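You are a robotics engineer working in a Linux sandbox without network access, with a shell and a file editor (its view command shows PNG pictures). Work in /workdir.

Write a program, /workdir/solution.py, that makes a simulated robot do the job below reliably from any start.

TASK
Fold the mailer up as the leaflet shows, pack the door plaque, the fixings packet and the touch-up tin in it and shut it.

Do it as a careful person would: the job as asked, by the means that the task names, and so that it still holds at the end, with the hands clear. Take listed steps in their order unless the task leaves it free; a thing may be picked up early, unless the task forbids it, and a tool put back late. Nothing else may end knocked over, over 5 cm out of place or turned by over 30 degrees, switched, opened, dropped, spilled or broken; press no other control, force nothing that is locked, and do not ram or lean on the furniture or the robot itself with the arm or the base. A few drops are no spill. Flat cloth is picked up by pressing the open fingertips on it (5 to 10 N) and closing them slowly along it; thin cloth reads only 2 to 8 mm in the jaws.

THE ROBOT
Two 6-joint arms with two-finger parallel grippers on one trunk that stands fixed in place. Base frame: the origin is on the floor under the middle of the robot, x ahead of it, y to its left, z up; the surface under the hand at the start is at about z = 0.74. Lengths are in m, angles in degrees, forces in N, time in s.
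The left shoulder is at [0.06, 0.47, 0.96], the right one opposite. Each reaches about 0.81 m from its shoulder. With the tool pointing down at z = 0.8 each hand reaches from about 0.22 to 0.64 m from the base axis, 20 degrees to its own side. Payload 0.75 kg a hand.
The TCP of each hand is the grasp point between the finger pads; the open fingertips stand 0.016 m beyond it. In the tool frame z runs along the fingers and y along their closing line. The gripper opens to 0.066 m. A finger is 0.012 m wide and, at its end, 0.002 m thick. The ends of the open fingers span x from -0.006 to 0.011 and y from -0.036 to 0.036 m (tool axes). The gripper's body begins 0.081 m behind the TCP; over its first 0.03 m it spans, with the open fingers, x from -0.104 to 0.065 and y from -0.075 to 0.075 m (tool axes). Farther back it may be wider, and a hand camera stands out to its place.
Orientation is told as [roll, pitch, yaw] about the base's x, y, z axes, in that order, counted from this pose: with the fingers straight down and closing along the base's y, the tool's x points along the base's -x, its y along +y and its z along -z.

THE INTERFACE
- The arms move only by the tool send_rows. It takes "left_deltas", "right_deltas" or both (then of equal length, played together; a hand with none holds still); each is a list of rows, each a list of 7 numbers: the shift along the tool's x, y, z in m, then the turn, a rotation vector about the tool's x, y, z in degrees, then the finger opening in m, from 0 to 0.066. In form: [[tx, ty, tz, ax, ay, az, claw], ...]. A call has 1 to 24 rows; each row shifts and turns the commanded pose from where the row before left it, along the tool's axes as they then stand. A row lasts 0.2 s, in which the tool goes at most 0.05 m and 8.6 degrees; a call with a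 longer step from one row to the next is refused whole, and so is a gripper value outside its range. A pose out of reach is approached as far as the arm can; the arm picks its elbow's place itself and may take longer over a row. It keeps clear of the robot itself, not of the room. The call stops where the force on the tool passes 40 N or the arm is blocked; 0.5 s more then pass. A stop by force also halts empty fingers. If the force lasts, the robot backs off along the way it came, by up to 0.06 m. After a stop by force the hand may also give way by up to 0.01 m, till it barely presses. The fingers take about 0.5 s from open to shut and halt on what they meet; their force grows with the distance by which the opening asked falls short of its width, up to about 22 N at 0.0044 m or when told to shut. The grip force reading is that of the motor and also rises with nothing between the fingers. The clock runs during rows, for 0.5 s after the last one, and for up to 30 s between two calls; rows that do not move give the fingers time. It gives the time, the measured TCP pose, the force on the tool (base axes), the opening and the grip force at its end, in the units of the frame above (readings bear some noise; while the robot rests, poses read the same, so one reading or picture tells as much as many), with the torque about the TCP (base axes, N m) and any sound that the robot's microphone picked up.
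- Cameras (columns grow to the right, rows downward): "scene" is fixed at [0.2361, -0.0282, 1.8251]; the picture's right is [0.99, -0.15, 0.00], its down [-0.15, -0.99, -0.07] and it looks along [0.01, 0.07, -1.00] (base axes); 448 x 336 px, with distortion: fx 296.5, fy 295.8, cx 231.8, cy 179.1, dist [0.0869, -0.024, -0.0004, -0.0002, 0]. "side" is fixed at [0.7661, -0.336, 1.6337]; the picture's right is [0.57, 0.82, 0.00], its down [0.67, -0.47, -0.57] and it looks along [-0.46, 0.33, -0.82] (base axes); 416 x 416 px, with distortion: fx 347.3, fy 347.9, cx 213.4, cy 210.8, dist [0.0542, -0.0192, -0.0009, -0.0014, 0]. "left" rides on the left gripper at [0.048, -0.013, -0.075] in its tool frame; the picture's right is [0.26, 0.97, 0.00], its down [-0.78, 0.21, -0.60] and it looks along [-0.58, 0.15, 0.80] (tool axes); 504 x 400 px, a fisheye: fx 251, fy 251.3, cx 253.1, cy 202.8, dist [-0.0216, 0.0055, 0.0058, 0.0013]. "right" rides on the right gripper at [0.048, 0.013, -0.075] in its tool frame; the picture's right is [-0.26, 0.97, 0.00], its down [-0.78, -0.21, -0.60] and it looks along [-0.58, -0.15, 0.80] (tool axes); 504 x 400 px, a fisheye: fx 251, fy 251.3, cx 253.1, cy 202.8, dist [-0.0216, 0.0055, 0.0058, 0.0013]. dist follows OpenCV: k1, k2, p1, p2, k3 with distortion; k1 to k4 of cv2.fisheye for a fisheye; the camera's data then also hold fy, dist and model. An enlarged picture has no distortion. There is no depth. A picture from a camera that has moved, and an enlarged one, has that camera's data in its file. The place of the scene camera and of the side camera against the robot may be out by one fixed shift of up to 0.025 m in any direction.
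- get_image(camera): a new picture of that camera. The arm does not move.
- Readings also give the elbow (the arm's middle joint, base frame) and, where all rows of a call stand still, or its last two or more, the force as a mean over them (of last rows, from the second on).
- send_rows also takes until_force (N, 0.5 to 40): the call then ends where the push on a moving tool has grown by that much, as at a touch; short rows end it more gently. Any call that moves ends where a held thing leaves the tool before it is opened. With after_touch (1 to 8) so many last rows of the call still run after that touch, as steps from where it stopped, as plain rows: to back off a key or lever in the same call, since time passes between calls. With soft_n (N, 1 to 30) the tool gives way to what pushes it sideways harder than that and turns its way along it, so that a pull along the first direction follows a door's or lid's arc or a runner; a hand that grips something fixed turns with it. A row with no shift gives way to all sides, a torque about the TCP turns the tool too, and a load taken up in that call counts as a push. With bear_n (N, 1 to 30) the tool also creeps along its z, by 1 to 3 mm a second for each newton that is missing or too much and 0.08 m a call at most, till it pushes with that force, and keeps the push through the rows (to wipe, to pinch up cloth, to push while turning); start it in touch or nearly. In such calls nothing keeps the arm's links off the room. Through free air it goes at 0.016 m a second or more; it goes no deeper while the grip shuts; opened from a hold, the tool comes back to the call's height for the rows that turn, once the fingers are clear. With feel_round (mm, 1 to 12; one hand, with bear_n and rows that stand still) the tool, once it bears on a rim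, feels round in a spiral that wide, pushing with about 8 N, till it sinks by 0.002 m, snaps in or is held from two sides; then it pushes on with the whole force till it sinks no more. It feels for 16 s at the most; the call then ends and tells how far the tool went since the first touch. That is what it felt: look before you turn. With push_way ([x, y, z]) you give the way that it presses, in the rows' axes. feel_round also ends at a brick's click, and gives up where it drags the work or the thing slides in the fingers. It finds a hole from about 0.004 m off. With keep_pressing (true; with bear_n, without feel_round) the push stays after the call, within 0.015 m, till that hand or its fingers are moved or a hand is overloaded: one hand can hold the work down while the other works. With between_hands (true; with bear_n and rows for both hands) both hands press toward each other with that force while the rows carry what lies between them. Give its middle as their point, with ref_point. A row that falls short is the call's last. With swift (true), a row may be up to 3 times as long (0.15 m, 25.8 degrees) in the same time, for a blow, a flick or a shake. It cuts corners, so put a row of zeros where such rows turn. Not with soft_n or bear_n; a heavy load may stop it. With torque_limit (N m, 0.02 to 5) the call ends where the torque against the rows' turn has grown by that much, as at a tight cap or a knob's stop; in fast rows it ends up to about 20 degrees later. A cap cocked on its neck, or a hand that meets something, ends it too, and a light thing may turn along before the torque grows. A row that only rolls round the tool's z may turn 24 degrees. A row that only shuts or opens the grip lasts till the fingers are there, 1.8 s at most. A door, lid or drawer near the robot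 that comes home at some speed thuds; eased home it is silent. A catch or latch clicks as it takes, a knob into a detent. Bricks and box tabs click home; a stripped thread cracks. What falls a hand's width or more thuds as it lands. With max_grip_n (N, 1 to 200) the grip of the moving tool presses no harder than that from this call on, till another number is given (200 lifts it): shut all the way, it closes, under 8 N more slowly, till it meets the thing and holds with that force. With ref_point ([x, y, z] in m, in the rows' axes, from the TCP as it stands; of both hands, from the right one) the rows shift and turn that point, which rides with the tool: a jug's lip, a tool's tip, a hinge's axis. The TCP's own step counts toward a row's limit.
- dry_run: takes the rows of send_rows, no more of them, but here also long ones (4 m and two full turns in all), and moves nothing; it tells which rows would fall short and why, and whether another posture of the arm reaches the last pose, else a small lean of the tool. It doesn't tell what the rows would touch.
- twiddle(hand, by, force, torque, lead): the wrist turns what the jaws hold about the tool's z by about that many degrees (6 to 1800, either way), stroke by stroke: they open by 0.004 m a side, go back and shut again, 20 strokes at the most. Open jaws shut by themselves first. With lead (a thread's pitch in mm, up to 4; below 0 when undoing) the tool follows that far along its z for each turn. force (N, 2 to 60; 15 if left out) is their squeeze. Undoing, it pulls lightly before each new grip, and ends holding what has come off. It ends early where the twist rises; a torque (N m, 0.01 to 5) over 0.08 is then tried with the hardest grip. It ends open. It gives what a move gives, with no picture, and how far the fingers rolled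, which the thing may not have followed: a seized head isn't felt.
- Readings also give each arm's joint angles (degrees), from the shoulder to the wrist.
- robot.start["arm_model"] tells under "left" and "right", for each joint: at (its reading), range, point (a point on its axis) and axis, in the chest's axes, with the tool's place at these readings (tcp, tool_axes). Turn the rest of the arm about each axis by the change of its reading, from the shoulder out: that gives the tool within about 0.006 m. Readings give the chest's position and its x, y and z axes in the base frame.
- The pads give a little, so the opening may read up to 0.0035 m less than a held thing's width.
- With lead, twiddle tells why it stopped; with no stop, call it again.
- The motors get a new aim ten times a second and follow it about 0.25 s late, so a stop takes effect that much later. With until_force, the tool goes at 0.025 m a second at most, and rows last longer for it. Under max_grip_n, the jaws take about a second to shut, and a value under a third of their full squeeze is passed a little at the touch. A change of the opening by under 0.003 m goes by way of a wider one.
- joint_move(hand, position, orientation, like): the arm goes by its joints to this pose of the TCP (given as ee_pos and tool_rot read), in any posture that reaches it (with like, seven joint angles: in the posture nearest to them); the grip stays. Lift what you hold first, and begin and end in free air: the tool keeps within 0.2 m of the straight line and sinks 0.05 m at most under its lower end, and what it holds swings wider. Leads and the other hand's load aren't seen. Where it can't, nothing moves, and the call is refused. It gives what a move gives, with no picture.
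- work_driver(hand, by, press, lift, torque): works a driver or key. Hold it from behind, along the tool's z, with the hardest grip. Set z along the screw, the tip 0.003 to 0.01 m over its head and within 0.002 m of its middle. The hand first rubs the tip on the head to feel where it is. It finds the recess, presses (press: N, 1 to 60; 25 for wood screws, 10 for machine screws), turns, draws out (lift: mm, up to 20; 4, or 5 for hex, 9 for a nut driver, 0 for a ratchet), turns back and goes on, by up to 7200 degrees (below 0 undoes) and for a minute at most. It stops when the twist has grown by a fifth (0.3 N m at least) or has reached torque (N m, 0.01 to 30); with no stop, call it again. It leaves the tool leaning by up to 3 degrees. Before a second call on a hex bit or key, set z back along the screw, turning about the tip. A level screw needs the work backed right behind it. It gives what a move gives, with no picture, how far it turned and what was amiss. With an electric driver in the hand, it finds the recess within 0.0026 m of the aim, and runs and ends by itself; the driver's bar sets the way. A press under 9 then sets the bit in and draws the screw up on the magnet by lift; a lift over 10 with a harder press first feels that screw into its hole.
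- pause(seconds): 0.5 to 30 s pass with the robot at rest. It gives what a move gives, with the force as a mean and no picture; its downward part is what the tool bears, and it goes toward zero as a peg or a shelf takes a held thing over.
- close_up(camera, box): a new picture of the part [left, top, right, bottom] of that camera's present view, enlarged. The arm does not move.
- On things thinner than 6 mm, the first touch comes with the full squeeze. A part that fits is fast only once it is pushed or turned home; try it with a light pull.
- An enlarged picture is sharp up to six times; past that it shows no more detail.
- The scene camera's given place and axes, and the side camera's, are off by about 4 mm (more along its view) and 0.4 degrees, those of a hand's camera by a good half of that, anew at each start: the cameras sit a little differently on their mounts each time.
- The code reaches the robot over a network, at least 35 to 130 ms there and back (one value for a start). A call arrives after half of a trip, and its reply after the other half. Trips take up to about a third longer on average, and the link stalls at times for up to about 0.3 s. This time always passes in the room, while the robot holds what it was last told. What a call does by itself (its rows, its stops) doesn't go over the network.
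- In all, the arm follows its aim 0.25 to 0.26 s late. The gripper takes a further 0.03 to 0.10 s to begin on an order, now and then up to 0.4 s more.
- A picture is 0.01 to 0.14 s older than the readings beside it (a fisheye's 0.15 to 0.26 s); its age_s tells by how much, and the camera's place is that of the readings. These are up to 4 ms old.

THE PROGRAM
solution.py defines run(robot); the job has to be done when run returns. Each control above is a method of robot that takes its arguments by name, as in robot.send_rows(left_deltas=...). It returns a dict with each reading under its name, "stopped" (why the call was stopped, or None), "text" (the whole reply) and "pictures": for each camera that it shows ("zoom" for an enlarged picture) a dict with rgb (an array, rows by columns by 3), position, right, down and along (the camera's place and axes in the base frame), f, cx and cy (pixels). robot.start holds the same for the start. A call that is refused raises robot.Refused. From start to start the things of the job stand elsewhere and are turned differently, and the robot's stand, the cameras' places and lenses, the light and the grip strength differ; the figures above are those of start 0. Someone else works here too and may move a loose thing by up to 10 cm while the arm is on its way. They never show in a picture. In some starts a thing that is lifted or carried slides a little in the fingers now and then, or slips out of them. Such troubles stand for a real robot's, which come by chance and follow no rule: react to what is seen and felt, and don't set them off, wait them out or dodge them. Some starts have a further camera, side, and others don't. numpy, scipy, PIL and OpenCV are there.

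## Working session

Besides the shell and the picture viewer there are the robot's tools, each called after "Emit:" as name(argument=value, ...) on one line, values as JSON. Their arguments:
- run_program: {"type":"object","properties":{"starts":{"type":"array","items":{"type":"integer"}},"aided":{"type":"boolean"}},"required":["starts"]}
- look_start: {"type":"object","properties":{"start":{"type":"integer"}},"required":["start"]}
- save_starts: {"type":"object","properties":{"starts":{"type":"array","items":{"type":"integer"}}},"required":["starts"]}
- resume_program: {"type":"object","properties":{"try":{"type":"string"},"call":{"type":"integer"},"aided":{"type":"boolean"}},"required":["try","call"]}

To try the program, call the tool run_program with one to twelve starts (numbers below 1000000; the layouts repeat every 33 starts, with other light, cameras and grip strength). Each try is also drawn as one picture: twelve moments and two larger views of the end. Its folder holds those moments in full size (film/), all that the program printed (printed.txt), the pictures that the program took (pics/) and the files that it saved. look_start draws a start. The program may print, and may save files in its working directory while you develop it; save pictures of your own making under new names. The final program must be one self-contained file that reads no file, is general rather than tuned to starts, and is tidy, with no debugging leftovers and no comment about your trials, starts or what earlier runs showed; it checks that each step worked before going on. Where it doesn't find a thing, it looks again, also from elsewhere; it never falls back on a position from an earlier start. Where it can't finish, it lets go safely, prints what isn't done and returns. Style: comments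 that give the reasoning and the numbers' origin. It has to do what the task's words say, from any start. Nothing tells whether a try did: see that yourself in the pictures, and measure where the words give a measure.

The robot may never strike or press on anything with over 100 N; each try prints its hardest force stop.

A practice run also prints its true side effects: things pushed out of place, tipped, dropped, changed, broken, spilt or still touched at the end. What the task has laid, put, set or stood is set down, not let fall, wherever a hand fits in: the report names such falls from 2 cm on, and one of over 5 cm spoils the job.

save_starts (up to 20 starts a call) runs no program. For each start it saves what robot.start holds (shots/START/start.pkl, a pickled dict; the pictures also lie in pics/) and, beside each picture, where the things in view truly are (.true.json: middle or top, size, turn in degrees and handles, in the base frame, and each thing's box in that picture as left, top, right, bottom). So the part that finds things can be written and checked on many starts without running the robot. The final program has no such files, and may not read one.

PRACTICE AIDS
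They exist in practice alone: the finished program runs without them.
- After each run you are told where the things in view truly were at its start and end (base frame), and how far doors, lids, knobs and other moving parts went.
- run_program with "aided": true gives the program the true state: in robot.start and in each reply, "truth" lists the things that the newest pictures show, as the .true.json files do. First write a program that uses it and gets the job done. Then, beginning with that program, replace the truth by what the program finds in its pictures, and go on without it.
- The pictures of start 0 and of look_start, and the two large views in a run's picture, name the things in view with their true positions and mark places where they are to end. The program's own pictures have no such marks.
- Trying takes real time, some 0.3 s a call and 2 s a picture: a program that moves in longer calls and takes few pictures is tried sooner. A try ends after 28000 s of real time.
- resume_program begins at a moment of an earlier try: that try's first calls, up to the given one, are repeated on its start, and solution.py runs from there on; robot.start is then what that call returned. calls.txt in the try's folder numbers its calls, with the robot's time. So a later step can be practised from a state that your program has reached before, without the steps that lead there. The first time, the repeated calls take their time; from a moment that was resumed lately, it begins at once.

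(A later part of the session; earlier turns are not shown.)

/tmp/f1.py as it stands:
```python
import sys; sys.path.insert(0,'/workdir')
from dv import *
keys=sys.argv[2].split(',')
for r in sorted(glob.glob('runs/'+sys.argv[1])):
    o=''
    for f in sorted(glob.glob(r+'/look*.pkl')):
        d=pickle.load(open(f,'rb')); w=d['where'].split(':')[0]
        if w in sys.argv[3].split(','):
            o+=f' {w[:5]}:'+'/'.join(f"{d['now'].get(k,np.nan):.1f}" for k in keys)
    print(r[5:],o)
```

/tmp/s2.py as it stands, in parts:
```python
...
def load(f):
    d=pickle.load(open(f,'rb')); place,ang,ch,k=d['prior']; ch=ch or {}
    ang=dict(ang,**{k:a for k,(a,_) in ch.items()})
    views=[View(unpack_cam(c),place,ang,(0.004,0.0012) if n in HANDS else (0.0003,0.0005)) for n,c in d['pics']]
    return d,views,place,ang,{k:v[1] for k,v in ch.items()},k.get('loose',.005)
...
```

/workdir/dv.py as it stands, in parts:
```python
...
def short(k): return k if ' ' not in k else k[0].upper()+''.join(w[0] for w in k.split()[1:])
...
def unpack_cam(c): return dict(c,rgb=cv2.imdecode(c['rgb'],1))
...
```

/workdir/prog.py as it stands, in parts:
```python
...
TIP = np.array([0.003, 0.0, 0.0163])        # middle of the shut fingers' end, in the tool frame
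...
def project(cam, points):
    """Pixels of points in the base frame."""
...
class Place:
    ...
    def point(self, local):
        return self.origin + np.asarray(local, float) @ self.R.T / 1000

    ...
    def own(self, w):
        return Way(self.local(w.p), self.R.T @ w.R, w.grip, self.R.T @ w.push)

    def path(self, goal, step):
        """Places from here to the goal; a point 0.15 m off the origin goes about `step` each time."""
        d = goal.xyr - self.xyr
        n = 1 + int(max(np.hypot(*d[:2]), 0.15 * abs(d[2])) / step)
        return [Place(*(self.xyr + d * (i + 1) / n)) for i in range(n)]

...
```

View /workdir/view/a.png

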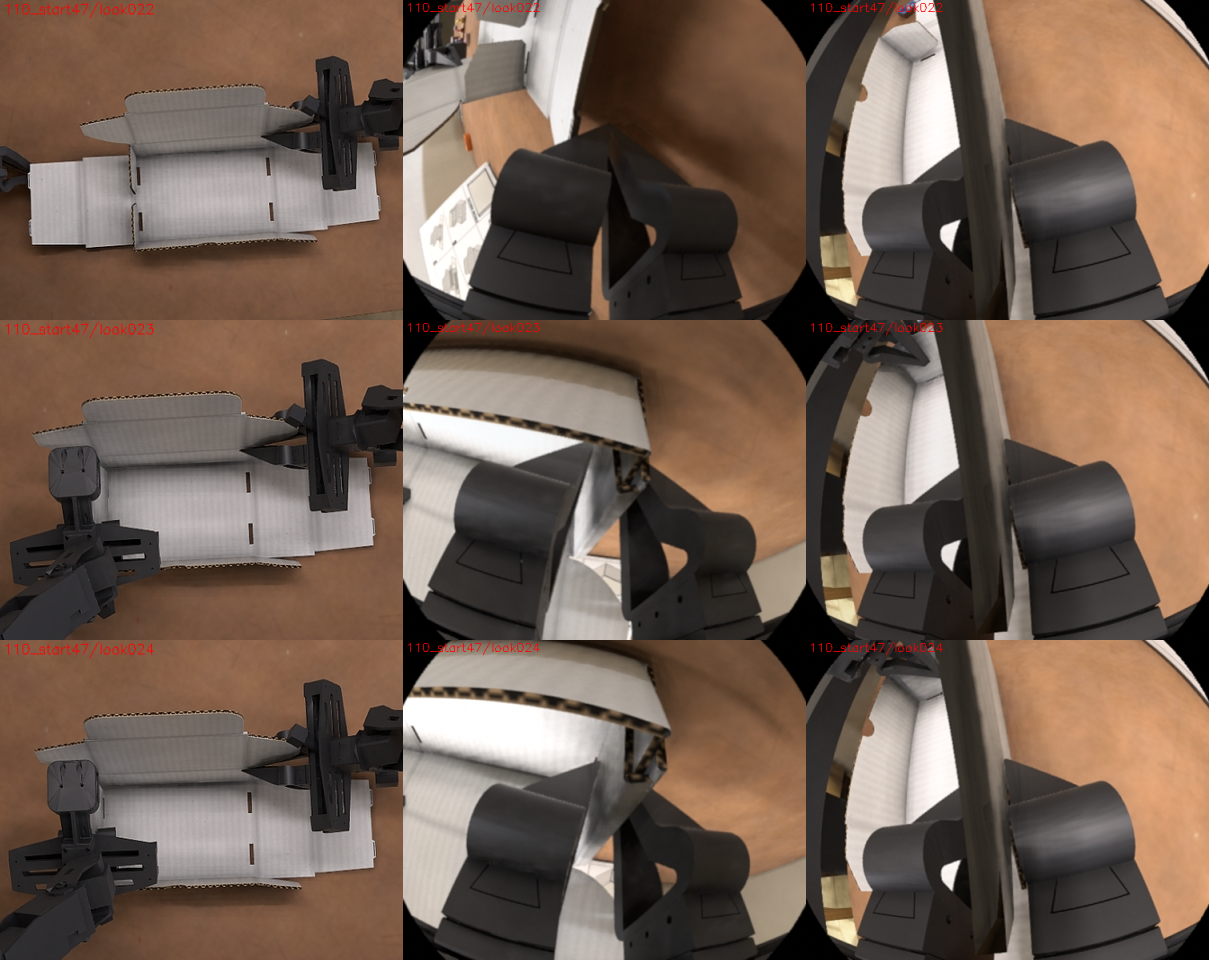

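```bash
cd /workdir; cat > /tmp/v1.py <<'E'
import sys; sys.path.insert(0,'/workdir')
from dv import *
rows=[]
for f in sys.argv[1:]:
    d=pickle.load(open(f,'rb')); P=dict(d['pics']); c=unpack_cam(P['scene']); uv=project(c,d['place'].point([[95,90,55]]))[0]
    M=np.array([[3,0,250-3*uv[0]],[0,3,200-3*uv[1]]]); a=cv2.warpAffine(c['rgb'],M,(500,400),flags=cv2.INTER_CUBIC)
    cv2.putText(a,f[5:-4],(3,14),0,.5,(255,0,0))
    q,op,pose=d['arms']['right']; w=d['place'].own(pose); print(f,w.p+w.R@(1000*TIP),op,{short(k):v for k,v in d['now'].items() if v})
    rows.append(np.vstack([a,unpack_cam(P['right'])['rgb'][:,:500]]))
cv2.imwrite('view/a.png',np.hstack(rows)[...,::-1])
E
python3 /tmp/v1.py runs/110_start40/look013.pkl runs/110_start61/look022.pkl runs/110_start38/look016.pkl; grep -B3 -A3 'pinch_back' runs/110_start40/log.txt | cut -c1-200 | head -20; tail -25 runs/110_start40/calls.txt | cut -c1-150
```

```text
runs/110_start40/look013.pkl [75.7 82.9 48.3] 0.0025 {'Rbe': 1.3, 'Rw': 12.5, 'back': 57.7, 'Ro': 0.1, 'lid': -18.3, 'Rt': 0.1, 'front': 0.1, 'Lbe': 0.2, 'tuck': 0.1}
runs/110_start61/look022.pkl [75.6 87.  49.8] 0.0026 {'Rbe': 1.4, 'Rw': 8.6, 'back': 54.9, 'Ro': 0.2, 'lid': 0.4, 'Rt': 0.1, 'front': 0.1, 'Lbe': 0.3, 'tuck': 0.3}
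runs/110_start38/look016.pkl [75.3 85.6 49.3] 0.0021 {'Rbe': 1.4, 'Rw': 5.0, 'back': 54.4, 'lid': 0.8, 'Rt': 0.2, 'tuck': 0.1, 'Lbe': 0.2}
    lift_back:1465 104s L[51.6 36.6  5.2] e[-2,-1,-1] g0.0 F[-2,-3,29] R[121.8 201.9 131.3] e[0,2,2] g39.8 F[-4,3,-6] back=25.4 Rbe=0 Rw=9.7 front=0.1 tuck=0.1 lid=0.6 Rfe=0 Lbe=0.2  [302,-29]-113.0
#12 lift_back:1466 104s moved[1,0,0] err[0.1 0.1 0.1] back=25(-0) Rw=10(+0) lid=1(+1) sh1.00/231@1,0
== lift_back 78
#13 pinch_back:1480 123s moved[-1,1,-1] err[0.1 0.1 0. ] back=58(-10) lid=-18(+18) sh0.77/132
FAILED Trouble('the back crease stands at 47 degrees, not 48 to 72')
  File "/workdir/prog.py", line 1480, in pinch_back
    self.expect({"back": (58, 5)}, 48, 72)
    ~~~~~~~~~~~^^^^^^^^^^^^^^^^^^^^^^^^^^^
  File "/workdir/prog.py", line 1199, in expect
68 88.9 s send_rows
69 89.9 s send_rows
70 90.9 s send_rows
71 91.9 s send_rows
72 94.1 s send_rows
73 99.5 s send_rows
74 100.7 s send_rows
75 104.0 s send_rows
76 104.1 s close_up
77 104.2 s get_image
78 104.3 s get_image
79 110.4 s send_rows
80 112.0 s send_rows
81 113.4 s send_rows
82 114.4 s send_rows
83 115.6 s send_rows
84 116.6 s send_rows
85 118.6 s send_rows
86 123.2 s send_rows
87 123.3 s close_up
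88 123.5 s get_image
89 123.6 s get_image
90 124.5 s close_up
91 124.6 s get_image
92 124.7 s get_image
```

View /workdir/view/a.png

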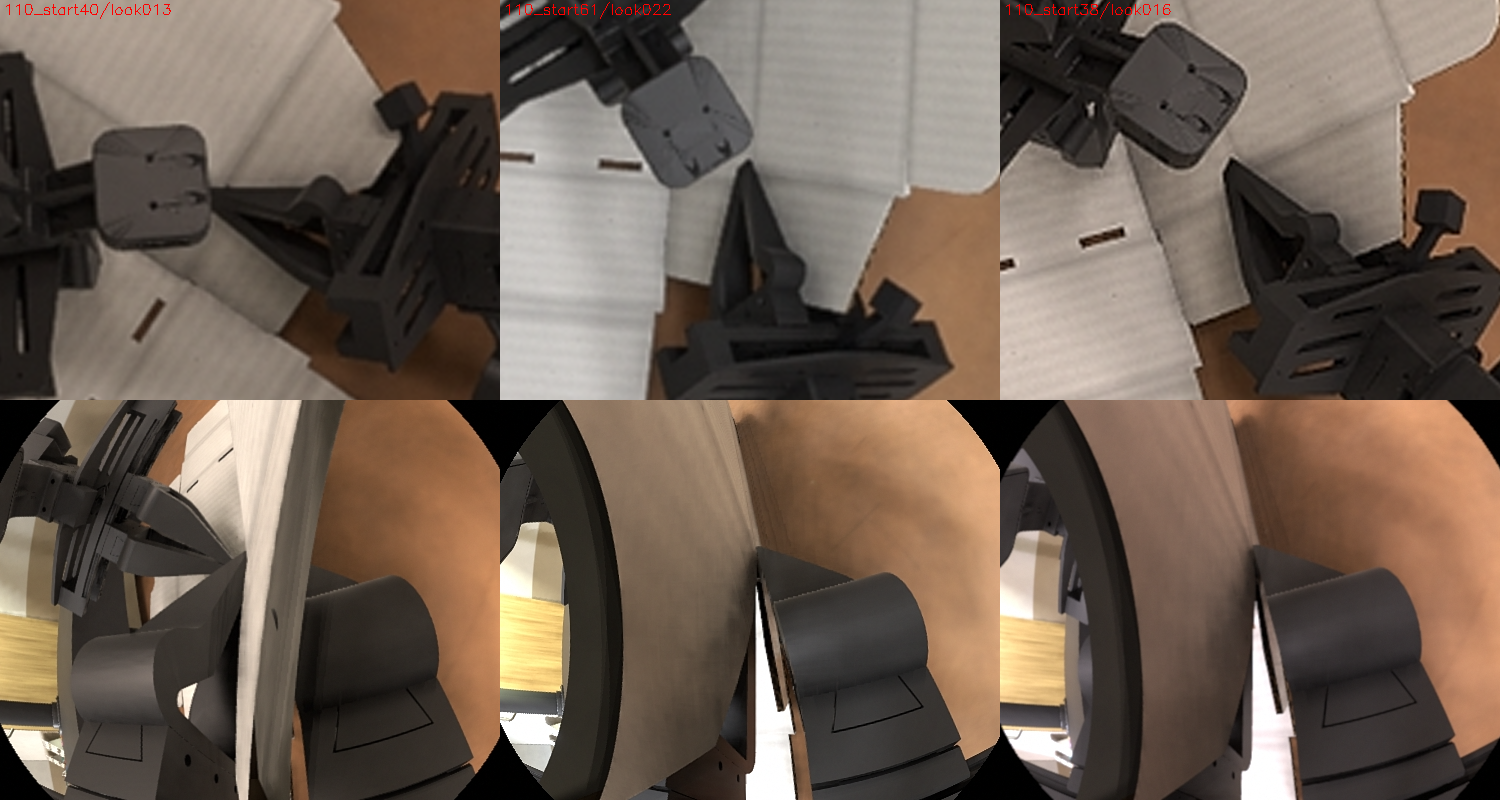

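```bash
cd /workdir; cat > /tmp/f2.py <<'E'
import sys; sys.path.insert(0,'/workdir')
from dv import *
for r in sorted(glob.glob('runs/110_*'))+sorted(glob.glob('runs/105_*')):
    o=''
    for f in sorted(glob.glob(r+'/look*.pkl')):
        d=pickle.load(open(f,'rb')); w=d['where'].split(':')[0]
        if w in 'fold_ear hook_side roll_side click_side'.split() and 'right back ear' not in d['prior'][1]:
            o+=f" {w[:5]}:{d['prior'][1].get('front',0):.1f}[{d['now'].get('front',np.nan):.1f},{d['now'].get('left front ear',np.nan):.0f}]"
    print(r[5:],o)
E
python3 /tmp/f2.py; cat /tmp/e4.py; cat dry2.py | head -120
```

```text
110_start22  fold_:85.4[nan,85] fold_:84.5[nan,nan] hook_:82.3[nan,nan] roll_:84.1[82.4,89] click:82.5[82.3,90] click:84.3[nan,90] fold_:82.1[82.8,90]
110_start30  fold_:86.9[nan,91] fold_:84.4[nan,nan] hook_:84.4[nan,nan] roll_:84.7[85.2,90] click:86.3[85.1,90] click:85.3[nan,90] fold_:84.1[85.1,90]
110_start31  fold_:87.1[nan,91] fold_:83.9[nan,nan] hook_:83.8[nan,nan] roll_:83.9[84.5,90] click:84.7[84.4,90] click:84.9[nan,90] fold_:83.8[84.4,90]
110_start33  fold_:87.2[nan,67]
110_start38 
110_start40 
110_start41  fold_:84.7[nan,93] fold_:81.6[nan,nan] hook_:81.6[nan,nan] roll_:83.4[84.1,89] click:83.4[84.0,91] click:83.4[nan,90] fold_:83.8[84.0,90]
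110_start45 
110_start47  fold_:83.5[nan,89] fold_:79.7[nan,nan] hook_:79.5[nan,nan] roll_:79.4[80.7,89] click:81.6[81.5,90]
110_start50  fold_:86.5[nan,92] fold_:83.6[nan,nan] hook_:83.5[nan,nan] roll_:83.3[84.6,89] click:84.7[84.6,90] click:84.7[nan,90] fold_:84.4[84.6,90]
110_start61  fold_:87.5[nan,62] fold_:87.2[nan,92] fold_:80.2[nan,nan] hook_:79.9[nan,nan] roll_:79.9[81.1,90] click:79.9[81.9,90]
110_start9  fold_:86.2[nan,91] fold_:84.5[nan,nan] hook_:84.5[nan,nan] roll_:84.5[85.2,89] click:84.6[85.2,90] click:85.2[nan,90] fold_:84.3[85.1,90]
105_start14  fold_:86.6[nan,93] fold_:84.4[nan,nan] hook_:84.1[nan,nan] roll_:84.0[84.8,89] click:85.1[84.8,90] click:85.1[84.7,90] fold_:85.2[84.7,90]
105_start22 
105_start27  fold_:83.8[nan,92] fold_:83.1[nan,nan] hook_:83.0[nan,nan] roll_:83.1[84.1,90] click:82.2[84.0,90] click:83.1[84.0,90] fold_:82.1[84.0,90]
105_start3  fold_:87.4[nan,14] fold_:86.7[nan,94] fold_:80.9[nan,nan] hook_:80.8[nan,nan] roll_:80.7[81.8,90] click:81.4[82.0,90] click:81.5[nan,90] fold_:83.5[82.9,89]
105_start30 
105_start31  fold_:87.4[nan,-14] fold_:87.2[nan,-14] fold_:87.3[nan,-14] fold_:87.4[nan,-12]
105_start8  fold_:85.6[nan,94] fold_:83.7[nan,nan] hook_:82.2[nan,nan] roll_:82.4[83.9,90] click:85.0[83.9,90] click:85.8[nan,90] fold_:84.0[83.9,90]
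105_start9 
import sys; sys.path.insert(0,'/workdir')
from dry2 import *
j=Dry(); j.thr=-99; j.stand_back(); j.place=Place(.33,.05,-1.4); j.drag_blank(); j.body.error=lambda h:np.zeros(3); j.white={'left':0,'right':0}
j.WALL_SPOT=(0.38,0.005,-97)
j.items=dict(zip(ITEMS,[Place(.298,.356,.4),Place(.5,-.358,2.6),Place(.384,-.418,0)]))
for n in 'pry_wing lift_back pinch_back carry_forward crease_front raise_front left_side hand_over right_side crease_tuck right_wing left_wing pack_items shut_lid stand_back'.split():
    j.thr=3; j.card=n in('left_wing','pack_items','shut_lid'); print('--',n); getattr(j,n)()
"""dry run of the program's steps: clearances along every move"""
import sys,pickle,inspect,os; sys.path.insert(0,'/workdir'); os.environ['OPENBLAS_NUM_THREADS']='1'
import chk, prog
from prog import *
from scipy.spatial import cKDTree
np.set_printoptions(precision=0,suppress=True,linewidth=200)
OLD={'front':'front','back':'back','lid':'lid','tuck':'tuck'}
for h,n in(('left','L'),('right','R')):
    for a,b in(('outer','outer'),('top','top'),('inner','inner'),('back ear','earB'),('front ear','earF'),('wing','wing')): OLD[f'{h} {a}']=b+n
class OB:
    def __init__(s,p): s.o,s.R=p.origin,p.R
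class Dry(Job):
    thr=4; card=False
    def __init__(s,start=chk.START):
        Job.__init__(s,type('R',(),dict(start=start))()); B=s.body; s.low=[]; s.rows=0; s.calls=0; s.looks=0; s.snaps=[]
        B.pause=lambda t:None; B.settle=lambda *h:None; B.send=s.send
    def send(s,plan,free=False):
        worst={}; n=len(next(iter(plan.values()))); s.rows+=n; s.calls+=1+(n-1)//24; s.body.clicks+=1; ang={OLD[k]:v for k,v in s.angle.items()}
        for i in range(n):
            P={}; M={}
            for h in plan:
                a=s.arm[h]; a.sense=np.clip(a.sense+(plan[h][i][0]-a.goal_q)/np.radians(.3),-1,1); a.goal_q,a.grip,a.push=plan[h][i]; a.q=a.goal_q; a.opening=a.grip
            for h,a in s.arm.items():
                g=a.goal; W=chk.handpts(h,g.p,g.R,g.grip); P[h]=W*1000
                if h in plan:
                    m,_=chk.margins(OB(s.place),h,g[:3],[ang] if s.card else [],skip=('floor',)); d=np.degrees(a.goal_q); m.pop('ftable')
                    m.update(shoulder=(66-d[1])*2,elbow=d[2]-35,wrist=min(abs(d[4])-8,120-d[4])*2,roll=172-abs(d[5]),leaf=(0.6-(W[:,0]-.3*(W[:,2]-TABLE))[W[:,1]>-.25].max(initial=0))*1000)
                    J=a.nominal(a.goal_q)[2]; Fr=np.linalg.solve(J@J.T+1e-4*np.eye(6),J@(-a.sense*[.5,3.4,3.7,.3,.3,.05]))[3:]-a.push; m['force']=42-np.linalg.norm(Fr)
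                    M.update({h[0].upper()+k:v for k,v in m.items()}); s.low.append(W[W[:,2]<TABLE+.022][::5])
            M['hands']=cKDTree(P['left']).query(P['right'])[0].min()-8
            for k,v in M.items():
                if v<worst.get(k,(s.thr,))[0]: worst[k]=(v,i)
        O=s.place.point(np.vstack(outlines(folded(s.angle)))); s.low.append(O[O[:,2]<TABLE+.02])
        f=[x for x in inspect.stack() if x.filename.endswith('prog.py') and x.function not in('move','travel','<lambda>')]
        if worst: print(f'{f[0].function}:{f[0].lineno} n={n}' if f else '',' '.join(f'{k}={v:.0f}@{i}' for k,(v,i) in sorted(worst.items(),key=lambda kv:kv[1])[:7]))
    def look(s,changed=None,**k): s.looks+=1; s.angle=dict(s.angle,**{k:a for k,(a,_) in (changed or {}).items()})
    def look_widely(s,*a): s.looks+=1
    def holds(s,i): return True
    def view(s,*a,**k): pass
    def spot_item(s,i,*a,**k): return s.items[i],1
    def snap(s):
        s.snaps.append(({h:s.place.local(chk.handpts(h,*a.goal[:3])) for h,a in s.arm.items()},{OLD[k]:v for k,v in s.angle.items()}))
    def look_at_lid(s,*g):
        s.travel({h:[watching(h)] for h in HANDS}); s.angle.update(lid=g[0][0],tuck=g[0][1])
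        if len(g)==3 and g[0][0]==24: s.place=Place(*(s.place.xyr-[.025,0,0])); s.card=False
```

```bash
cd /workdir; python3 /tmp/f1.py '110_*' lid,tuck,back slide,crease_tuck,fold_wing,left_wing | grep creas | cut -c1-260;  python3 /tmp/f1.py '105_*' lid,tuck,back slide,crease_tuck,fold_wing,left_wing | grep creas | cut -c1-260; for s in 9 22 41; do echo "=== $s"; sed -n '/^== left_wing/,$p' runs/110_start$s/log.txt | cut -c1-200 | sed 's/Lfe=[^ ]* //; s/Rfe=[^ ]* //; s/Rbe=[^ ]* //;s/Lbe=[^ ]* //;s/Lw=[^ ]* //;s/Rw=[^ ]* //' | head -48; done
```

```text
110_start22  slide:nan/nan/86.0 slide:nan/nan/nan creas:-21.1/60.6/82.3 fold_:-21.5/nan/82.5 slide:-21.5/nan/82.5 left_:nan/nan/82.5 fold_:nan/nan/82.5 left_:nan/nan/nan
110_start30  slide:nan/nan/90.6 slide:nan/nan/nan creas:-23.1/49.1/84.9 fold_:-24.8/nan/84.9 slide:-24.5/nan/84.9 left_:nan/nan/84.8 fold_:nan/nan/84.6 left_:nan/nan/nan
110_start31  slide:nan/nan/87.9 slide:nan/nan/nan creas:-20.8/56.5/83.0 fold_:-22.5/nan/83.3 slide:-22.5/nan/83.3 left_:nan/nan/83.3 fold_:nan/nan/83.3 left_:nan/nan/nan
110_start41  slide:nan/nan/85.3 slide:nan/nan/nan creas:-17.6/48.1/83.0 fold_:-18.6/nan/83.2 slide:-18.6/nan/83.2 left_:nan/nan/83.2 fold_:nan/nan/83.2 left_:nan/nan/nan
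110_start50  slide:nan/nan/87.0 slide:nan/nan/nan creas:-20.6/44.9/82.6 fold_:-22.9/nan/82.8 slide:-22.9/nan/82.8 left_:nan/nan/82.8 fold_:nan/nan/82.7 left_:nan/nan/nan
110_start9  slide:nan/nan/86.1 slide:nan/nan/nan creas:-24.2/56.6/83.1 fold_:-8.6/nan/83.6 fold_:-13.4/nan/83.6 slide:-13.4/nan/83.6 left_:nan/nan/83.6 fold_:nan/nan/83.5 left_:nan/nan/nan
105_start14  slide:nan/nan/84.3 slide:nan/nan/nan creas:-20.9/45.3/83.3 fold_:-20.8/nan/83.3 slide:-20.9/nan/83.3 left_:nan/nan/83.2 fold_:-25.0/nan/83.1
105_start27  slide:nan/nan/87.2 slide:nan/nan/nan creas:-18.9/43.8/83.0 fold_:-23.6/nan/83.2 slide:-23.6/nan/83.2 left_:nan/nan/83.1 fold_:-3.0/nan/83.8
105_start3  slide:nan/nan/86.5 slide:nan/nan/nan creas:-19.8/43.8/82.3 fold_:-21.2/nan/82.5 slide:-21.2/nan/82.5 left_:-23.3/nan/82.5 fold_:-22.1/nan/82.5
105_start8  slide:-2.8/nan/85.8 slide:nan/nan/nan creas:-20.8/43.9/82.8 fold_:-20.9/nan/83.0 slide:-20.9/nan/83.0 left_:nan/nan/82.9 fold_:nan/nan/83.0
=== 9
== left_wing 310
#46 plaque left [302,359,30] 0.83 [-0.5 -1.6  0.3]
#47 follow_mailer:1190 511s moved[0,0,0] err[-0.   4.   0.1] Lt=88(-10) Li=92(+8) sh0.60/78
#48 pack:1402 524s moved[0,-2,0] err[-0.4  0.1 -0.2] Lt=88(-10) Li=92(+8) sh0.64/122
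#49 packet right [499,-357,59] 0.79 [-0.5  1.5 -0.3]
#50 follow_mailer:1190 538s moved[0,0,0] err[-0.1  0.4  0.1] Lt=88(-10) Li=92(+8) sh0.74/122
#51 pack:1402 551s moved[0,0,0] err[-0.1 -0.2  0. ] Lt=88(-12) Li=92(+8) sh0.61/115
#52 up tin right [395,-439,1] 0.77 [-1.1  1.   0. ]
#53 follow_mailer:1190 572s moved[0,0,0] err[-0.1  0.3  0. ] Lt=88(-12) Li=92(+8) sh0.64/100
#54 pack:1402 585s moved[5,-2,2] err[-0.2  0.1 -0.1] Lt=88(-12) Li=92(+8) sh0.64/109
== pack_items 370
#55 shut_lid:1721 591s moved[0,0,0] err[-0.1  0.7 -0. ] Lt=88(-13) Li=92(+8) sh0.66/132@-15,46
    bring_lid_forward:1680 594s L[-37.2  76.7 240.1] e[-2,3,-2] g65.9 F[-11,-11,-2] R[209.7  -5.2 137.4] e[0,-4,-3] g66.1 F[-1,2,3] tuck=45.2 lid=-14.3 back=83.4  [374,
    bring_lid_forward:1681 596s L[  2.3  76.2 171.1] e[2,3,-1] g65.9 F[-14,-12,0] R[209.6  -5.7 136.9] e[0,-4,-3] g66.1 F[0,1,4] tuck=45.2 lid=-14.3 back=83.4  [374,-3]
    bring_lid_forward:1682 601s L[ -0.3 -63.6 132. ] e[0,-2,0] g66.0 F[4,1,7] R[209.8  -5.9 136.2] e[0,-5,-4] g66.1 F[0,0,3] tuck=59 lid=59.1 front=83.5  [371,-4]-84.
    bring_lid_forward:1682 602s L[ -0.4 -63.7 131.7] e[0,-2,0] g66.0 F[3,0,7] R[209.8  -5.9 136.2] e[0,-5,-4] g66.1 F[0,-1,4] tuck=58.9 lid=59.4 front=83.5  [371,-4]-
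    bring_lid_forward:1683 606s L[-169.6  -26.3  226.9] e[0,-3,3] g65.9 F[8,11,0] R[209.8  -6.3 135.8] e[0,-5,-4] g66.1 F[-1,-2,3] tuck=56.9  [372,-4]-84.0
    bring_lid_forward:1685 608s L[-209.1   -2.6  142.3] e[1,-2,2] g65.9 F[3,2,4] R[209.6   3.3 142.2] e[0,3,2] g66.1 F[2,-11,2]  [372,-4]-84.0
#56 bring_lid_forward:1685 608s moved[1,-3,1] err[-0.5  1.1 -0. ] Lt=88(-13) Li=92(+8) sh0.31/44@29,48 sh0.31/39@29,46 sh0.29/27@23,45
== bring_lid_forward 383
    tuck_in:1695 614s L[ 24.7  -6.6 201.8] e[1,1,-1] g19.9 F[-14,-7,0] R[65.2 97.7 52.6] e[-5,2,-3] g0.0 F[9,-22,6] tuck=56.9 back=83.4 lid=31.5  [372,-4]-84.0
    tuck_in:1696 615s L[ 22.3 -13.  181.6] e[-1,-1,-7] g19.9 F[3,4,6] R[25.3 90.3 52.7] e[-3,2,-3] g0.0 F[12,-23,5] tuck=56.9 back=83.4 lid=31.5  [372,-4]-84
    tuck_in:1697 616s L[ 25.6 -11.  199.2] e[2,1,11] g19.9 F[-1,-1,-9] R[29.8 92.4 61. ] e[2,4,5] g0.0 F[-12,25,-9] tuck=56.9 back=83.4 lid=31.5  [372,-4]-84
    tuck_in:1697 617s L[ 21.4 -11.4 185.1] e[-2,1,-3] g19.9 F[3,2,6] R[30.8 84.  43.1] e[2,-4,-13] g0.0 F[3,-3,4] tuck=56.9 back=83.4 lid=31.5  [372,-4]-84.0
    tuck_in:1697 618s L[ 23.6 -10.2 197.8] e[0,2,9] g19.9 F[-2,0,-8] R[26.7 93.  67.4] e[-1,5,11] g0.0 F[1,-5,-8] tuck=56.9 back=83.4 lid=31.5  [372,-4]-84.0
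    tuck_in:1699 620s L[ 19.3 -16.5 137.4] e[-4,3,-9] g65.9 F[3,1,7] R[27.3 67.8 58.5] e[-1,2,2] g0.0 F[-10,25,-8] tuck=80.8 back=83.4 lid=42.9 front=83.5  [375,-2]-8
    tuck_in:1704 621s L[ 17.5 -16.2 117.9] e[-6,6,-7] g65.9 F[5,1,7] R[27.2 68.  58.7] e[-1,2,3] g0.0 F[-11,23,-8] tuck=93.3 back=83.4 lid=49.8 front=83.5  [376,-1]-8
    tuck_in:1704 622s L[ 25.6 -18.  111.2] e[2,1,2] g65.9 F[2,-1,7] R[27.2 68.1 58.9] e[-1,2,3] g0.0 F[-9,20,-9] tuck=97.7 back=83.4 lid=52.5 front=83.5  [376,-3]-84.
    tuck_in:1704 624s L[ 25.4 -20.9  98. ] e[1,0,2] g65.9 F[5,0,6] R[27.3 68.1 59.1] e[-1,2,3] g0.0 F[-8,20,-8] tuck=98.2 back=83.4 lid=59.8 front=83.5  [376,-3]-84.0
    tuck_in:1704 625s L[ 24.7 -22.6  87.5] e[1,1,1] g65.9 F[3,0,6] R[27.3 68.1 59.3] e[-1,2,3] g0.0 F[-8,19,-8] tuck=98.3 lid=65.4 back=83.4 front=83.5  [376,-3]-84.0
    tuck_in:1712 627s L[ 23.1 -19.5  72.9] e[-1,1,-7] g65.9 F[-6,-4,6] R[27.3 68.4 59.7] e[-1,2,4] g0.0 F[-7,16,-7] tuck=88.5 lid=85.1 back=83.4 front=83.5  [377,-2]-
    tuck_in:1713 629s L[ 19.7 -22.2  74.3] e[-4,9,-1] g65.7 F[-16,-7,19] R[30.6 78.1 53.2] e[2,2,-3] g0.0 F[10,-23,4] lid=99.1 back=83.4 tuck=79.5 front=83.5  [374,-1]-84.0
    tuck_in:1715 632s L[ 19.8 -22.1  74.3] e[-4,9,-1] g65.6 F[-12,-5,20] R[30.7 78.6 53.4] e[2,3,-2] g0.0 F[7,-17,5] lid=99.1 back=83.4 tuck=79.5 front=83.5  [374,-1]-84.0
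    tuck_in:1716 637s L[-126.3  -31.9  198.3] e[0,0,5] g65.9 F[11,10,-2] R[143.5  91.8  53.7] e[3,-4,-2] g0.0 F[-6,20,-9] back=83.4 lid=99.1  [373,-1]-84.0
    tuck_in:1718 640s L[-210.3   -0.   144.1] e[0,0,4] g65.9 F[4,11,-7] R[213.2   0.5 141.9] e[3,0,2] g65.9 F[-1,14,-6]  [373,-1]-84.0
#57 tuck_in:1718 640s moved[-2,0,0] err[ 0.1  1.5 -0. ] Lt=88(-12) Li=92(+8) sh0.55/90@101,82 sh0.40/22@30,56 sh0.40/19@29,54
== shut_lid 401
== stand_back 402
wall 1229 {'send_rows': 869, 'close_up': 59, 'get_image': 229, 'pause': 27}
=== 22
== left_wing 286
#42 plaque left [303,353,24] 0.74 [-1.2 -1.9  0.1]
#43 follow_mailer:1190 493s moved[1,-7,0] err[-0.7  6.5  0.2]  sh0.47/59
#44 pack:1402 508s moved[2,-6,0] err[-1.4  8.   0. ]  sh0.46/60
#45 packet right [497,-358,150] 0.76 [-0.2  3.4  0.1]
#46 follow_mailer:1190 523s moved[1,-8,0] err[-0.8  7.6  0.1]  sh0.42/39
#47 pack:1402 536s moved[1,-8,0] err[-0.5  1.8  0.1]  sh0.51/102
#48 up tin right [380,-426,2] 0.75 [-0.6  3.2  0. ]
#49 follow_mailer:1190 557s moved[0,-2,0] err[-0.5  2.2  0.1] sh0.48/61
#50 pack:1402 571s moved[0,-2,0] err[-0.6  0.5  0.1] sh0.52/66
== pack_items 347
#51 shut_lid:1721 577s moved[1,-1,0] err[-0.5 -0.9  0.1] sh0.48/99@-23,56
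    bring_lid_forward:1680 581s L[-37.5  87.5 225.8] e[-2,1,-10] g65.8 F[-10,-13,-1] R[210.9  -0.8 139.3] e[1,-2,-1] g66.0 F[0,-1,4] tuck=56.4 lid=-23.3 back=82.4  [3
    bring_lid_forward:1681 582s L[  0.9  85.4 157.9] e[1,-1,-8] g65.8 F[-12,-13,2] R[211.   -1.  139.1] e[1,-2,-1] g66.0 F[-1,-1,3] tuck=56.4 lid=-23.3 back=82.4  [37
    bring_lid_forward:1682 587s L[ -0.7 -60.7 130.1] e[-1,1,-2] g65.8 F[-1,0,4] R[211.2  -1.3 138.7] e[1,-3,-1] g66.0 F[-1,-2,4] tuck=61.4 lid=12.9 back=82.6 front=83.3  [286,-8
    bring_lid_forward:1682 588s L[ -0.8 -60.8 129.9] e[-1,1,-2] g65.8 F[-3,1,5] R[211.2  -1.3 138.7] e[1,-3,-1] g66.0 F[0,-2,2] tuck=61.5 lid=12.9 back=82.6 front=83.3  [286,-8]
    bring_lid_forward:1683 592s L[-171.   -25.4  231.3] e[-1,-2,7] g65.8 F[7,11,-1] R[211.4  -1.6 138.4] e[1,-3,-2] g66.0 F[0,-1,3] tuck=53 lid=-2.7  [284,-8]-
    bring_lid_forward:1685 594s L[-208.5   -2.6  141.6] e[1,-3,1] g65.8 F[2,2,5] R[211.2  -2.1 139.1] e[1,-2,-1] g66.0 F[-1,11,-6]  [284,-8]-83.0
#52 bring_lid_forward:1685 594s moved[7,-87,7] err[-1.5  1.1  0. ] sh0.43/44@0,52 sh0.42/44@-1,52 sh0.43/41@-1,52
== bring_lid_forward 360
    bring_lid_forward:1680 598s L[-36.4  41.7 248.2] e[-1,-2,-3] g65.8 F[-11,-6,-1] R[215.   57.2 139.5] e[1,-3,-1] g66.0 F[1,7,-7] tuck=53 lid=-2.7  [284,-8]-
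    bring_lid_forward:1681 600s L[ -1.6  40.6 178.9] e[-2,-3,-2] g65.8 F[-12,-6,2] R[215.   57.1 139.5] e[1,-3,-1] g66.0 F[1,7,-6] tuck=53 lid=-2.7 back=82.6  [284,-8]-
    bring_lid_forward:1682 605s L[ -1.8 -61.4 126.9] e[-2,0,-5] g65.8 F[0,2,4] R[215.   56.8 140.1] e[1,-3,0] g66.0 F[0,6,-5] front=83.3 tuck=60.8 lid=3.1  [284,-8]-83.
    bring_lid_forward:1682 606s L[ -2.  -61.5 126.6] e[-2,0,-5] g65.8 F[0,3,5] R[215.   56.6 140.1] e[1,-3,0] g66.0 F[0,6,-7] front=83.3 tuck=60.8 lid=3.1  [284,-8]-83.
    bring_lid_forward:1683 610s L[-173.1  -24.9  227.1] e[-3,-2,3] g65.8 F[11,6,-1] R[214.9  56.7 140.4] e[1,-3,0] g66.0 F[0,5,-6] tuck=60.4  [284,-8]-83.0
    bring_lid_forward:1685 612s L[-209.1   -0.4  141.7] e[1,0,2] g65.8 F[3,0,7] R[209.7  -5.7 142.9] e[0,-6,3] g66.0 F[-2,8,-5]  [284,-8]-83.0
#53 bring_lid_forward:1685 612s moved[2,-1,0] err[-1.3 -0.   0.1] sh0.39/58@4,61 sh0.40/61@3,61 sh0.28/15@3,49
== bring_lid_forward 369
    bring_lid_forward:1680 618s L[-38.1  37.2 247.2] e[-3,0,-4] g65.8 F[-11,-6,-1] R[208.9  -6.3 143.5] e[-1,-7,3] g66.0 F[-2,5,-4] tuck=60.4 lid=2.7  [284,-8]
    bring_lid_forward:1681 619s L[ -1.6  36.3 175.1] e[-2,-1,-6] g65.8 F[-11,-6,1] R[208.9  -6.5 143.5] e[-1,-7,3] g66.0 F[-1,4,-3] tuck=60.4 lid=2.7 back=82.6  [284,-8]-83.0
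    bring_lid_forward:1682 624s L[ -1.8 -60.4 129.7] e[-2,1,-2] g65.8 F[0,3,4] R[208.8  -6.8 143.7] e[-1,-7,4] g66.0 F[-1,3,-3] front=83.3 tuck=60.8 lid=2.9  [284,-8]-8
    bring_lid_forward:1682 625s L[ -1.9 -60.5 129.4] e[-2,1,-3] g65.8 F[0,1,4] R[208.8  -6.9 144.1] e[-1,-7,4] g66.0 F[-1,4,-3] front=83.3 tuck=60.8 lid=2.9  [284,-8]-8
    bring_lid_forward:1683 629s L[-170.7  -24.2  227.7] e[-1,-1,4] g65.8 F[11,5,-1] R[208.8  -7.  144.2] e[-1,-7,4] g66.0 F[0,4,-3] tuck=60.4  [284,-8]-83.0
    bring_lid_forward:1685 632s L[-208.7   -1.5  142.1] e[1,-1,2] g65.8 F[3,0,6] R[208.9  -7.2 144.3] e[-1,-7,4] g66.0 F[-2,4,-5]  [284,-8]-83.0
#54 bring_lid_forward:1685 632s moved[1,0,0] err[-1.1 -0.6  0. ] sh0.37/51@4,61 sh0.38/46@4,61 sh0.38/52@3,61
== bring_lid_forward 378
    bring_lid_forward:1680 637s L[-36.8  38.8 249.2] e[-2,1,-2] g65.8 F[-11,-6,-2] R[208.9  -6.8 144.4] e[-1,-7,4] g66.0 F[-1,4,-4] tuck=60.4 lid=2.4  [284,-8]
    bring_lid_forward:1681 638s L[ -1.4  36.5 179.6] e[-1,-2,-2] g65.8 F[-11,-6,3] R[208.8  -7.1 144.3] e[-1,-8,4] g66.0 F[-1,3,-4] tuck=60.4 lid=2.4 back=82.6  [284,-8
    bring_lid_forward:1682 643s L[ -2.6 -61.9 127.6] e[-3,0,-4] g65.8 F[0,1,4] R[208.9  -7.2 144.5] e[-1,-8,4] g66.0 F[-2,3,-3] front=83.3 tuck=60.8 lid=2.9  [284,-8]-8
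    bring_lid_forward:1682 644s L[ -2.9 -62.  127.3] e[-3,0,-5] g65.8 F[-1,2,4] R[208.9  -7.2 144.5] e[-1,-8,4] g66.0 F[-1,3,-3] front=83.3 tuck=60.8 lid=2.9  [284,-8]-
    bring_lid_forward:1683 648s L[-169.6  -25.9  228.9] e[0,-3,5] g65.8 F[10,4,-1] R[208.9  -7.3 144.7] e[-1,-8,5] g66.0 F[-2,2,-2] tuck=60.8  [284,-8]-83.0
    bring_lid_forward:1685 650s L[-210.2   -0.7  142.3] e[0,-1,2] g65.8 F[4,0,7] R[209.   -6.4 145.3] e[-1,-6,5] g66.0 F[0,4,-2]  [284,-8]-83.0
#55 bring_lid_forward:1685 650s moved[1,1,0] err[-1.2  0.2  0.1] sh0.37/62@5,61 sh0.27/17@3,51 sh0.25/6@2,46
== bring_lid_forward 387
    bring_lid_forward:1680 656s L[-36.2  36.6 250.1] e[-1,2,-2] g65.8 F[-11,-5,-1] R[209.2  -7.3 145.3] e[-1,-6,5] g66.0 F[1,3,-2] tuck=60.8 lid=2.9  [284,-8]-
    bring_lid_forward:1681 657s L[  1.1  33.2 181.8] e[1,-2,0] g65.8 F[-12,-5,1] R[209.3  -7.3 145.3] e[-1,-6,5] g66.0 F[-1,2,-2] tuck=60.8 lid=2.9 back=82.5  [284,-8]-
    bring_lid_forward:1682 662s L[ -2.8 -60.2 127.7] e[-3,2,-4] g65.8 F[-2,2,2] R[209.4  -7.3 145.3] e[-1,-6,5] g66.0 F[0,1,-1] front=83.3 tuck=60.8 lid=2.9  [284,-8]-8
    bring_lid_forward:1682 663s L[ -2.9 -60.3 127.4] e[-3,2,-5] g65.8 F[-2,2,3] R[209.4  -7.3 145.3] e[-1,-6,5] g66.0 F[-1,2,-1] front=83.3 tuck=60.8 lid=2.9  [284,-8]-
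=== 41
== left_wing 270
#39 plaque left [298,352,91] 0.64 [-1.  -3.6  0.1]
#40 follow_mailer:1190 481s moved[1,1,0] err[-0.9  1.4 -0.2] Lt=85(-8) Li=94(+6) sh0.68/124
#41 pack:1402 496s moved[0,-1,1] err[-0.7  0.7 -0.1] Lt=85(-8) Li=95(+6) sh0.53/33
#42 packet right [581,-381,175] 0.73 [4.4 0.8 0.1]
#43 follow_mailer:1190 511s moved[1,-1,0] err[-0.6  0.7 -0. ] Lt=85(-8) Li=95(+6) sh0.74/121
#44 pack:1402 525s moved[1,-1,0] err[ 0.7 -1.4  0.1] Lt=85(-10) Li=95(+6) sh0.54/120
#45 up tin right [389,-439,-2] 0.74 [-1.6  0.8  0. ]
#46 follow_mailer:1190 548s moved[-1,1,0] err[-0.2  0.4 -0. ] Lt=85(-10) Li=95(+6) sh0.77/143
#47 pack:1402 561s moved[1,1,0] err[-1.   0.4 -0.2] Lt=85(-10) Li=95(+6) sh0.56/96
== pack_items 331
#48 shut_lid:1721 568s moved[1,0,0] err[-0.5 -1.4  0. ] Lt=85(-10) Li=95(+6) sh0.61/86@-21,50
    bring_lid_forward:1680 572s L[-36.1  85.4 234.4] e[-1,2,-3] g65.8 F[-11,-14,-2] R[208.8  -4.3 137.9] e[-1,-5,-2] g66.1 F[-2,-1,6] tuck=49.4 lid=-21.4 back=83.1  [
    bring_lid_forward:1681 573s L[  2.9  83.9 166.8] e[3,0,0] g65.8 F[-13,-13,2] R[208.9  -4.5 137.6] e[0,-5,-2] g66.1 F[-1,0,5] tuck=49.4 lid=-21.4 back=83.1  [371,4
    bring_lid_forward:1682 578s L[  2.  -60.2 141.9] e[2,1,10] g65.9 F[-2,2,13] R[208.9  -4.9 136.9] e[0,-6,-3] g66.1 F[0,-1,5] tuck=57 lid=42 front=84 back=83.2  [333,1]-87.0
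    bring_lid_forward:1682 580s L[  2.  -60.6 141.6] e[2,1,9] g65.9 F[-2,0,12] R[208.9  -5.  136.8] e[0,-6,-3] g66.1 F[-1,-1,4] tuck=56.6 lid=42.3 front=84 back=83.2  [333,1]-
    bring_lid_forward:1683 583s L[-170.9  -22.5  227.8] e[-1,1,4] g65.8 F[8,12,-1] R[208.9  -5.2 136.5] e[0,-6,-4] g66.1 F[0,-1,4] tuck=55.2 lid=12.4  [324,4
    bring_lid_forward:1685 585s L[-209.5   -0.8  142.4] e[0,-1,2] g65.8 F[2,2,7] R[209.6  -7.6 135.7] e[0,-7,-4] g66.1 F[0,2,0]  [324,4]-87.0
#49 bring_lid_forward:1685 585s moved[-1,-46,2] err[-0.7 -0.9 -0. ] Lt=85(-10) Li=95(+6) sh0.58/72@15,55 sh0.57/67@14,56 sh0.47/41@13,49
== bring_lid_forward 344
    tuck_in:1695 591s L[ 23.   22.3 214.5] e[0,0,1] g20.4 F[-13,-8,-1] R[66.2 99.  53.9] e[-4,3,-2] g0.0 F[9,-13,6] tuck=55.2 back=83.2 lid=12.4 front=84  [324,4]-87.
    tuck_in:1696 592s L[ 25.2  15.2 201.8] e[2,0,1] g20.4 F[1,3,7] R[25.2 90.3 54. ] e[-3,2,-2] g0.0 F[8,-13,6] tuck=55.3 back=83.2 lid=13.4  [324,4]-87.0
    tuck_in:1697 593s L[ 22.3  15.3 199. ] e[-1,0,-1] g20.4 F[0,-2,5] R[27.1 86.3 62.7] e[-1,-2,7] g0.0 F[-10,16,-9] tuck=55.3 back=83.2 lid=14.7  [324,4]-87
    tuck_in:1697 594s L[ 21.5  15.7 207.1] e[-2,0,7] g20.4 F[12,10,-4] R[29.  90.1 52.6] e[1,2,-3] g0.0 F[9,-15,6] tuck=55.4 back=83.2 lid=14.7  [324,4]-87.0
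    tuck_in:1697 595s L[ 24.9  14.1 201.5] e[1,-1,1] g20.4 F[-13,-6,1] R[26.3 89.1 61.7] e[-2,1,6] g0.0 F[-10,18,-8] tuck=55.4 back=83.2 lid=14.7  [324,4]-87
    tuck_in:1699 597s L[ 18.4 -10.6 138.8] e[-5,8,-6] g65.9 F[-2,2,6] R[26.1 67.8 61.8] e[-2,2,6] g0.0 F[-9,16,-8] tuck=61.3 back=83.2 lid=34.5 front=84  [323,4]-87.0
    tuck_in:1704 598s L[ 18.5 -10.5 122.8] e[-5,11,-2] g65.9 F[2,3,8] R[26.  67.6 62. ] e[-2,1,6] g0.0 F[-7,16,-9] tuck=60.8 back=83.2 lid=38.7 front=84  [323,4]-87.0
    tuck_in:1704 600s L[ 24.2 -16.4 110.7] e[0,3,2] g65.9 F[1,3,7] R[26.  67.5 62.2] e[-2,1,6] g0.0 F[-7,15,-8] tuck=61.7 lid=41.2 back=83.3 front=84  [315,1]-89.0
    tuck_in:1704 601s L[ 25.7 -20.2  98.9] e[1,1,2] g65.9 F[1,3,8] R[26.3 67.3 62.6] e[-2,1,7] g0.0 F[-8,13,-8] tuck=61.8 lid=49.4 back=83.3 front=84  [315,1]-89.0
    tuck_in:1704 602s L[ 25.9 -23.   89.4] e[2,0,3] g65.9 F[0,0,10] R[26.2 67.2 62.8] e[-2,1,7] g0.0 F[-7,13,-8] tuck=60.7 lid=57 back=83.3 front=84  [315,0]-89.0
    tuck_in:1712 604s L[ 31.3  -3.7 107.8] e[7,16,27] g66.5 F[-14,-5,26] R[25.8 67.2 63.3] e[-2,1,7] g0.0 F[-6,11,-7] tuck=58.6 lid=50.1 back=83.2 front=84 t8 [318,-3
   >> tuck_in:1713 605.6 ['stopped in row 5 (left hand): the force on the tool passed its limit at 40 N (the readings are from after the ']
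    tuck_in:1713 606s L[ 30.2   5.3 115.7] e[5,32,40] g66.1 F[10,9,4] R[28.4 72.5 52.5] e[0,-3,-3] g0.0 F[-4,10,-3] tuck=61.3 lid=47.5 back=83.2 front=84 t16 [313,1]-
   >> tuck_in:1713 607.1 ['stopped in row 5 (left hand): the force on the tool passed its limit at 42 N (the readings are from after the ']
    tuck_in:1713 607s L[ 30.2   3.2 127. ] e[5,31,52] g66.2 F[12,9,5] R[27.5 78.4 66.1] e[0,2,10] g0.0 F[1,-3,3] tuck=67.4 lid=29.1 back=83.2 front=84 t6 [312,0]-95.0
   >> tuck_in:1713 608.5 ['stopped in row 4 (left hand): the force on the tool passed its limit at 41 N (the readings are from after the ']
    tuck_in:1713 608s L[ 31.5   2.5 130.7] e[6,32,55] g66.1 F[13,11,4] R[30.1 75.4 52.4] e[2,0,-3] g0.0 F[-6,12,-3] tuck=74 lid=19.1 back=83.4 front=84 t1 [311,0]-95.
FAILED Trouble('stopped in row 4 (left hand): the force on the tool passed its limit at 41 N (the readings are from after the stop); the commanded pose is now the measured one')
  File "/workdir/prog.py", line 1726, in shut_lid
    self.tuck_in()
    ~~~~~~~~~~~~^^
  File "/workdir/prog.py", line 1713, in tuck_in
    self.move({"left": [hand((-56, 76), 5, -9 * EZ), hand((-60, 79), -3, -11 * EZ), hand((-64, 82), -12, -14 * EZ), None, None],
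    ~~~~~~~~~^^^^^^^^^^^^^^^^^^^^^^^^^^^^^^^^^^^^^^^^^^^^^^^^^^^^^^^^^^^^^^^^^^^^^^^^^^^^^^^^^^^^^^^^^^^^^^^^^^^^^^^^^^^^^^^^^^^
               "right": [backstop(2), backstop(10)]})
               ^^^^^^^^^^^^^^^^^^^^^^^^^^^^^^^^^^^^^^
  File "/workdir/prog.py", line 1112, in move
    self.body.move({h: [(at or self.place).world(w) for w in ws] for h, ws in ways.items()}, **options)
```

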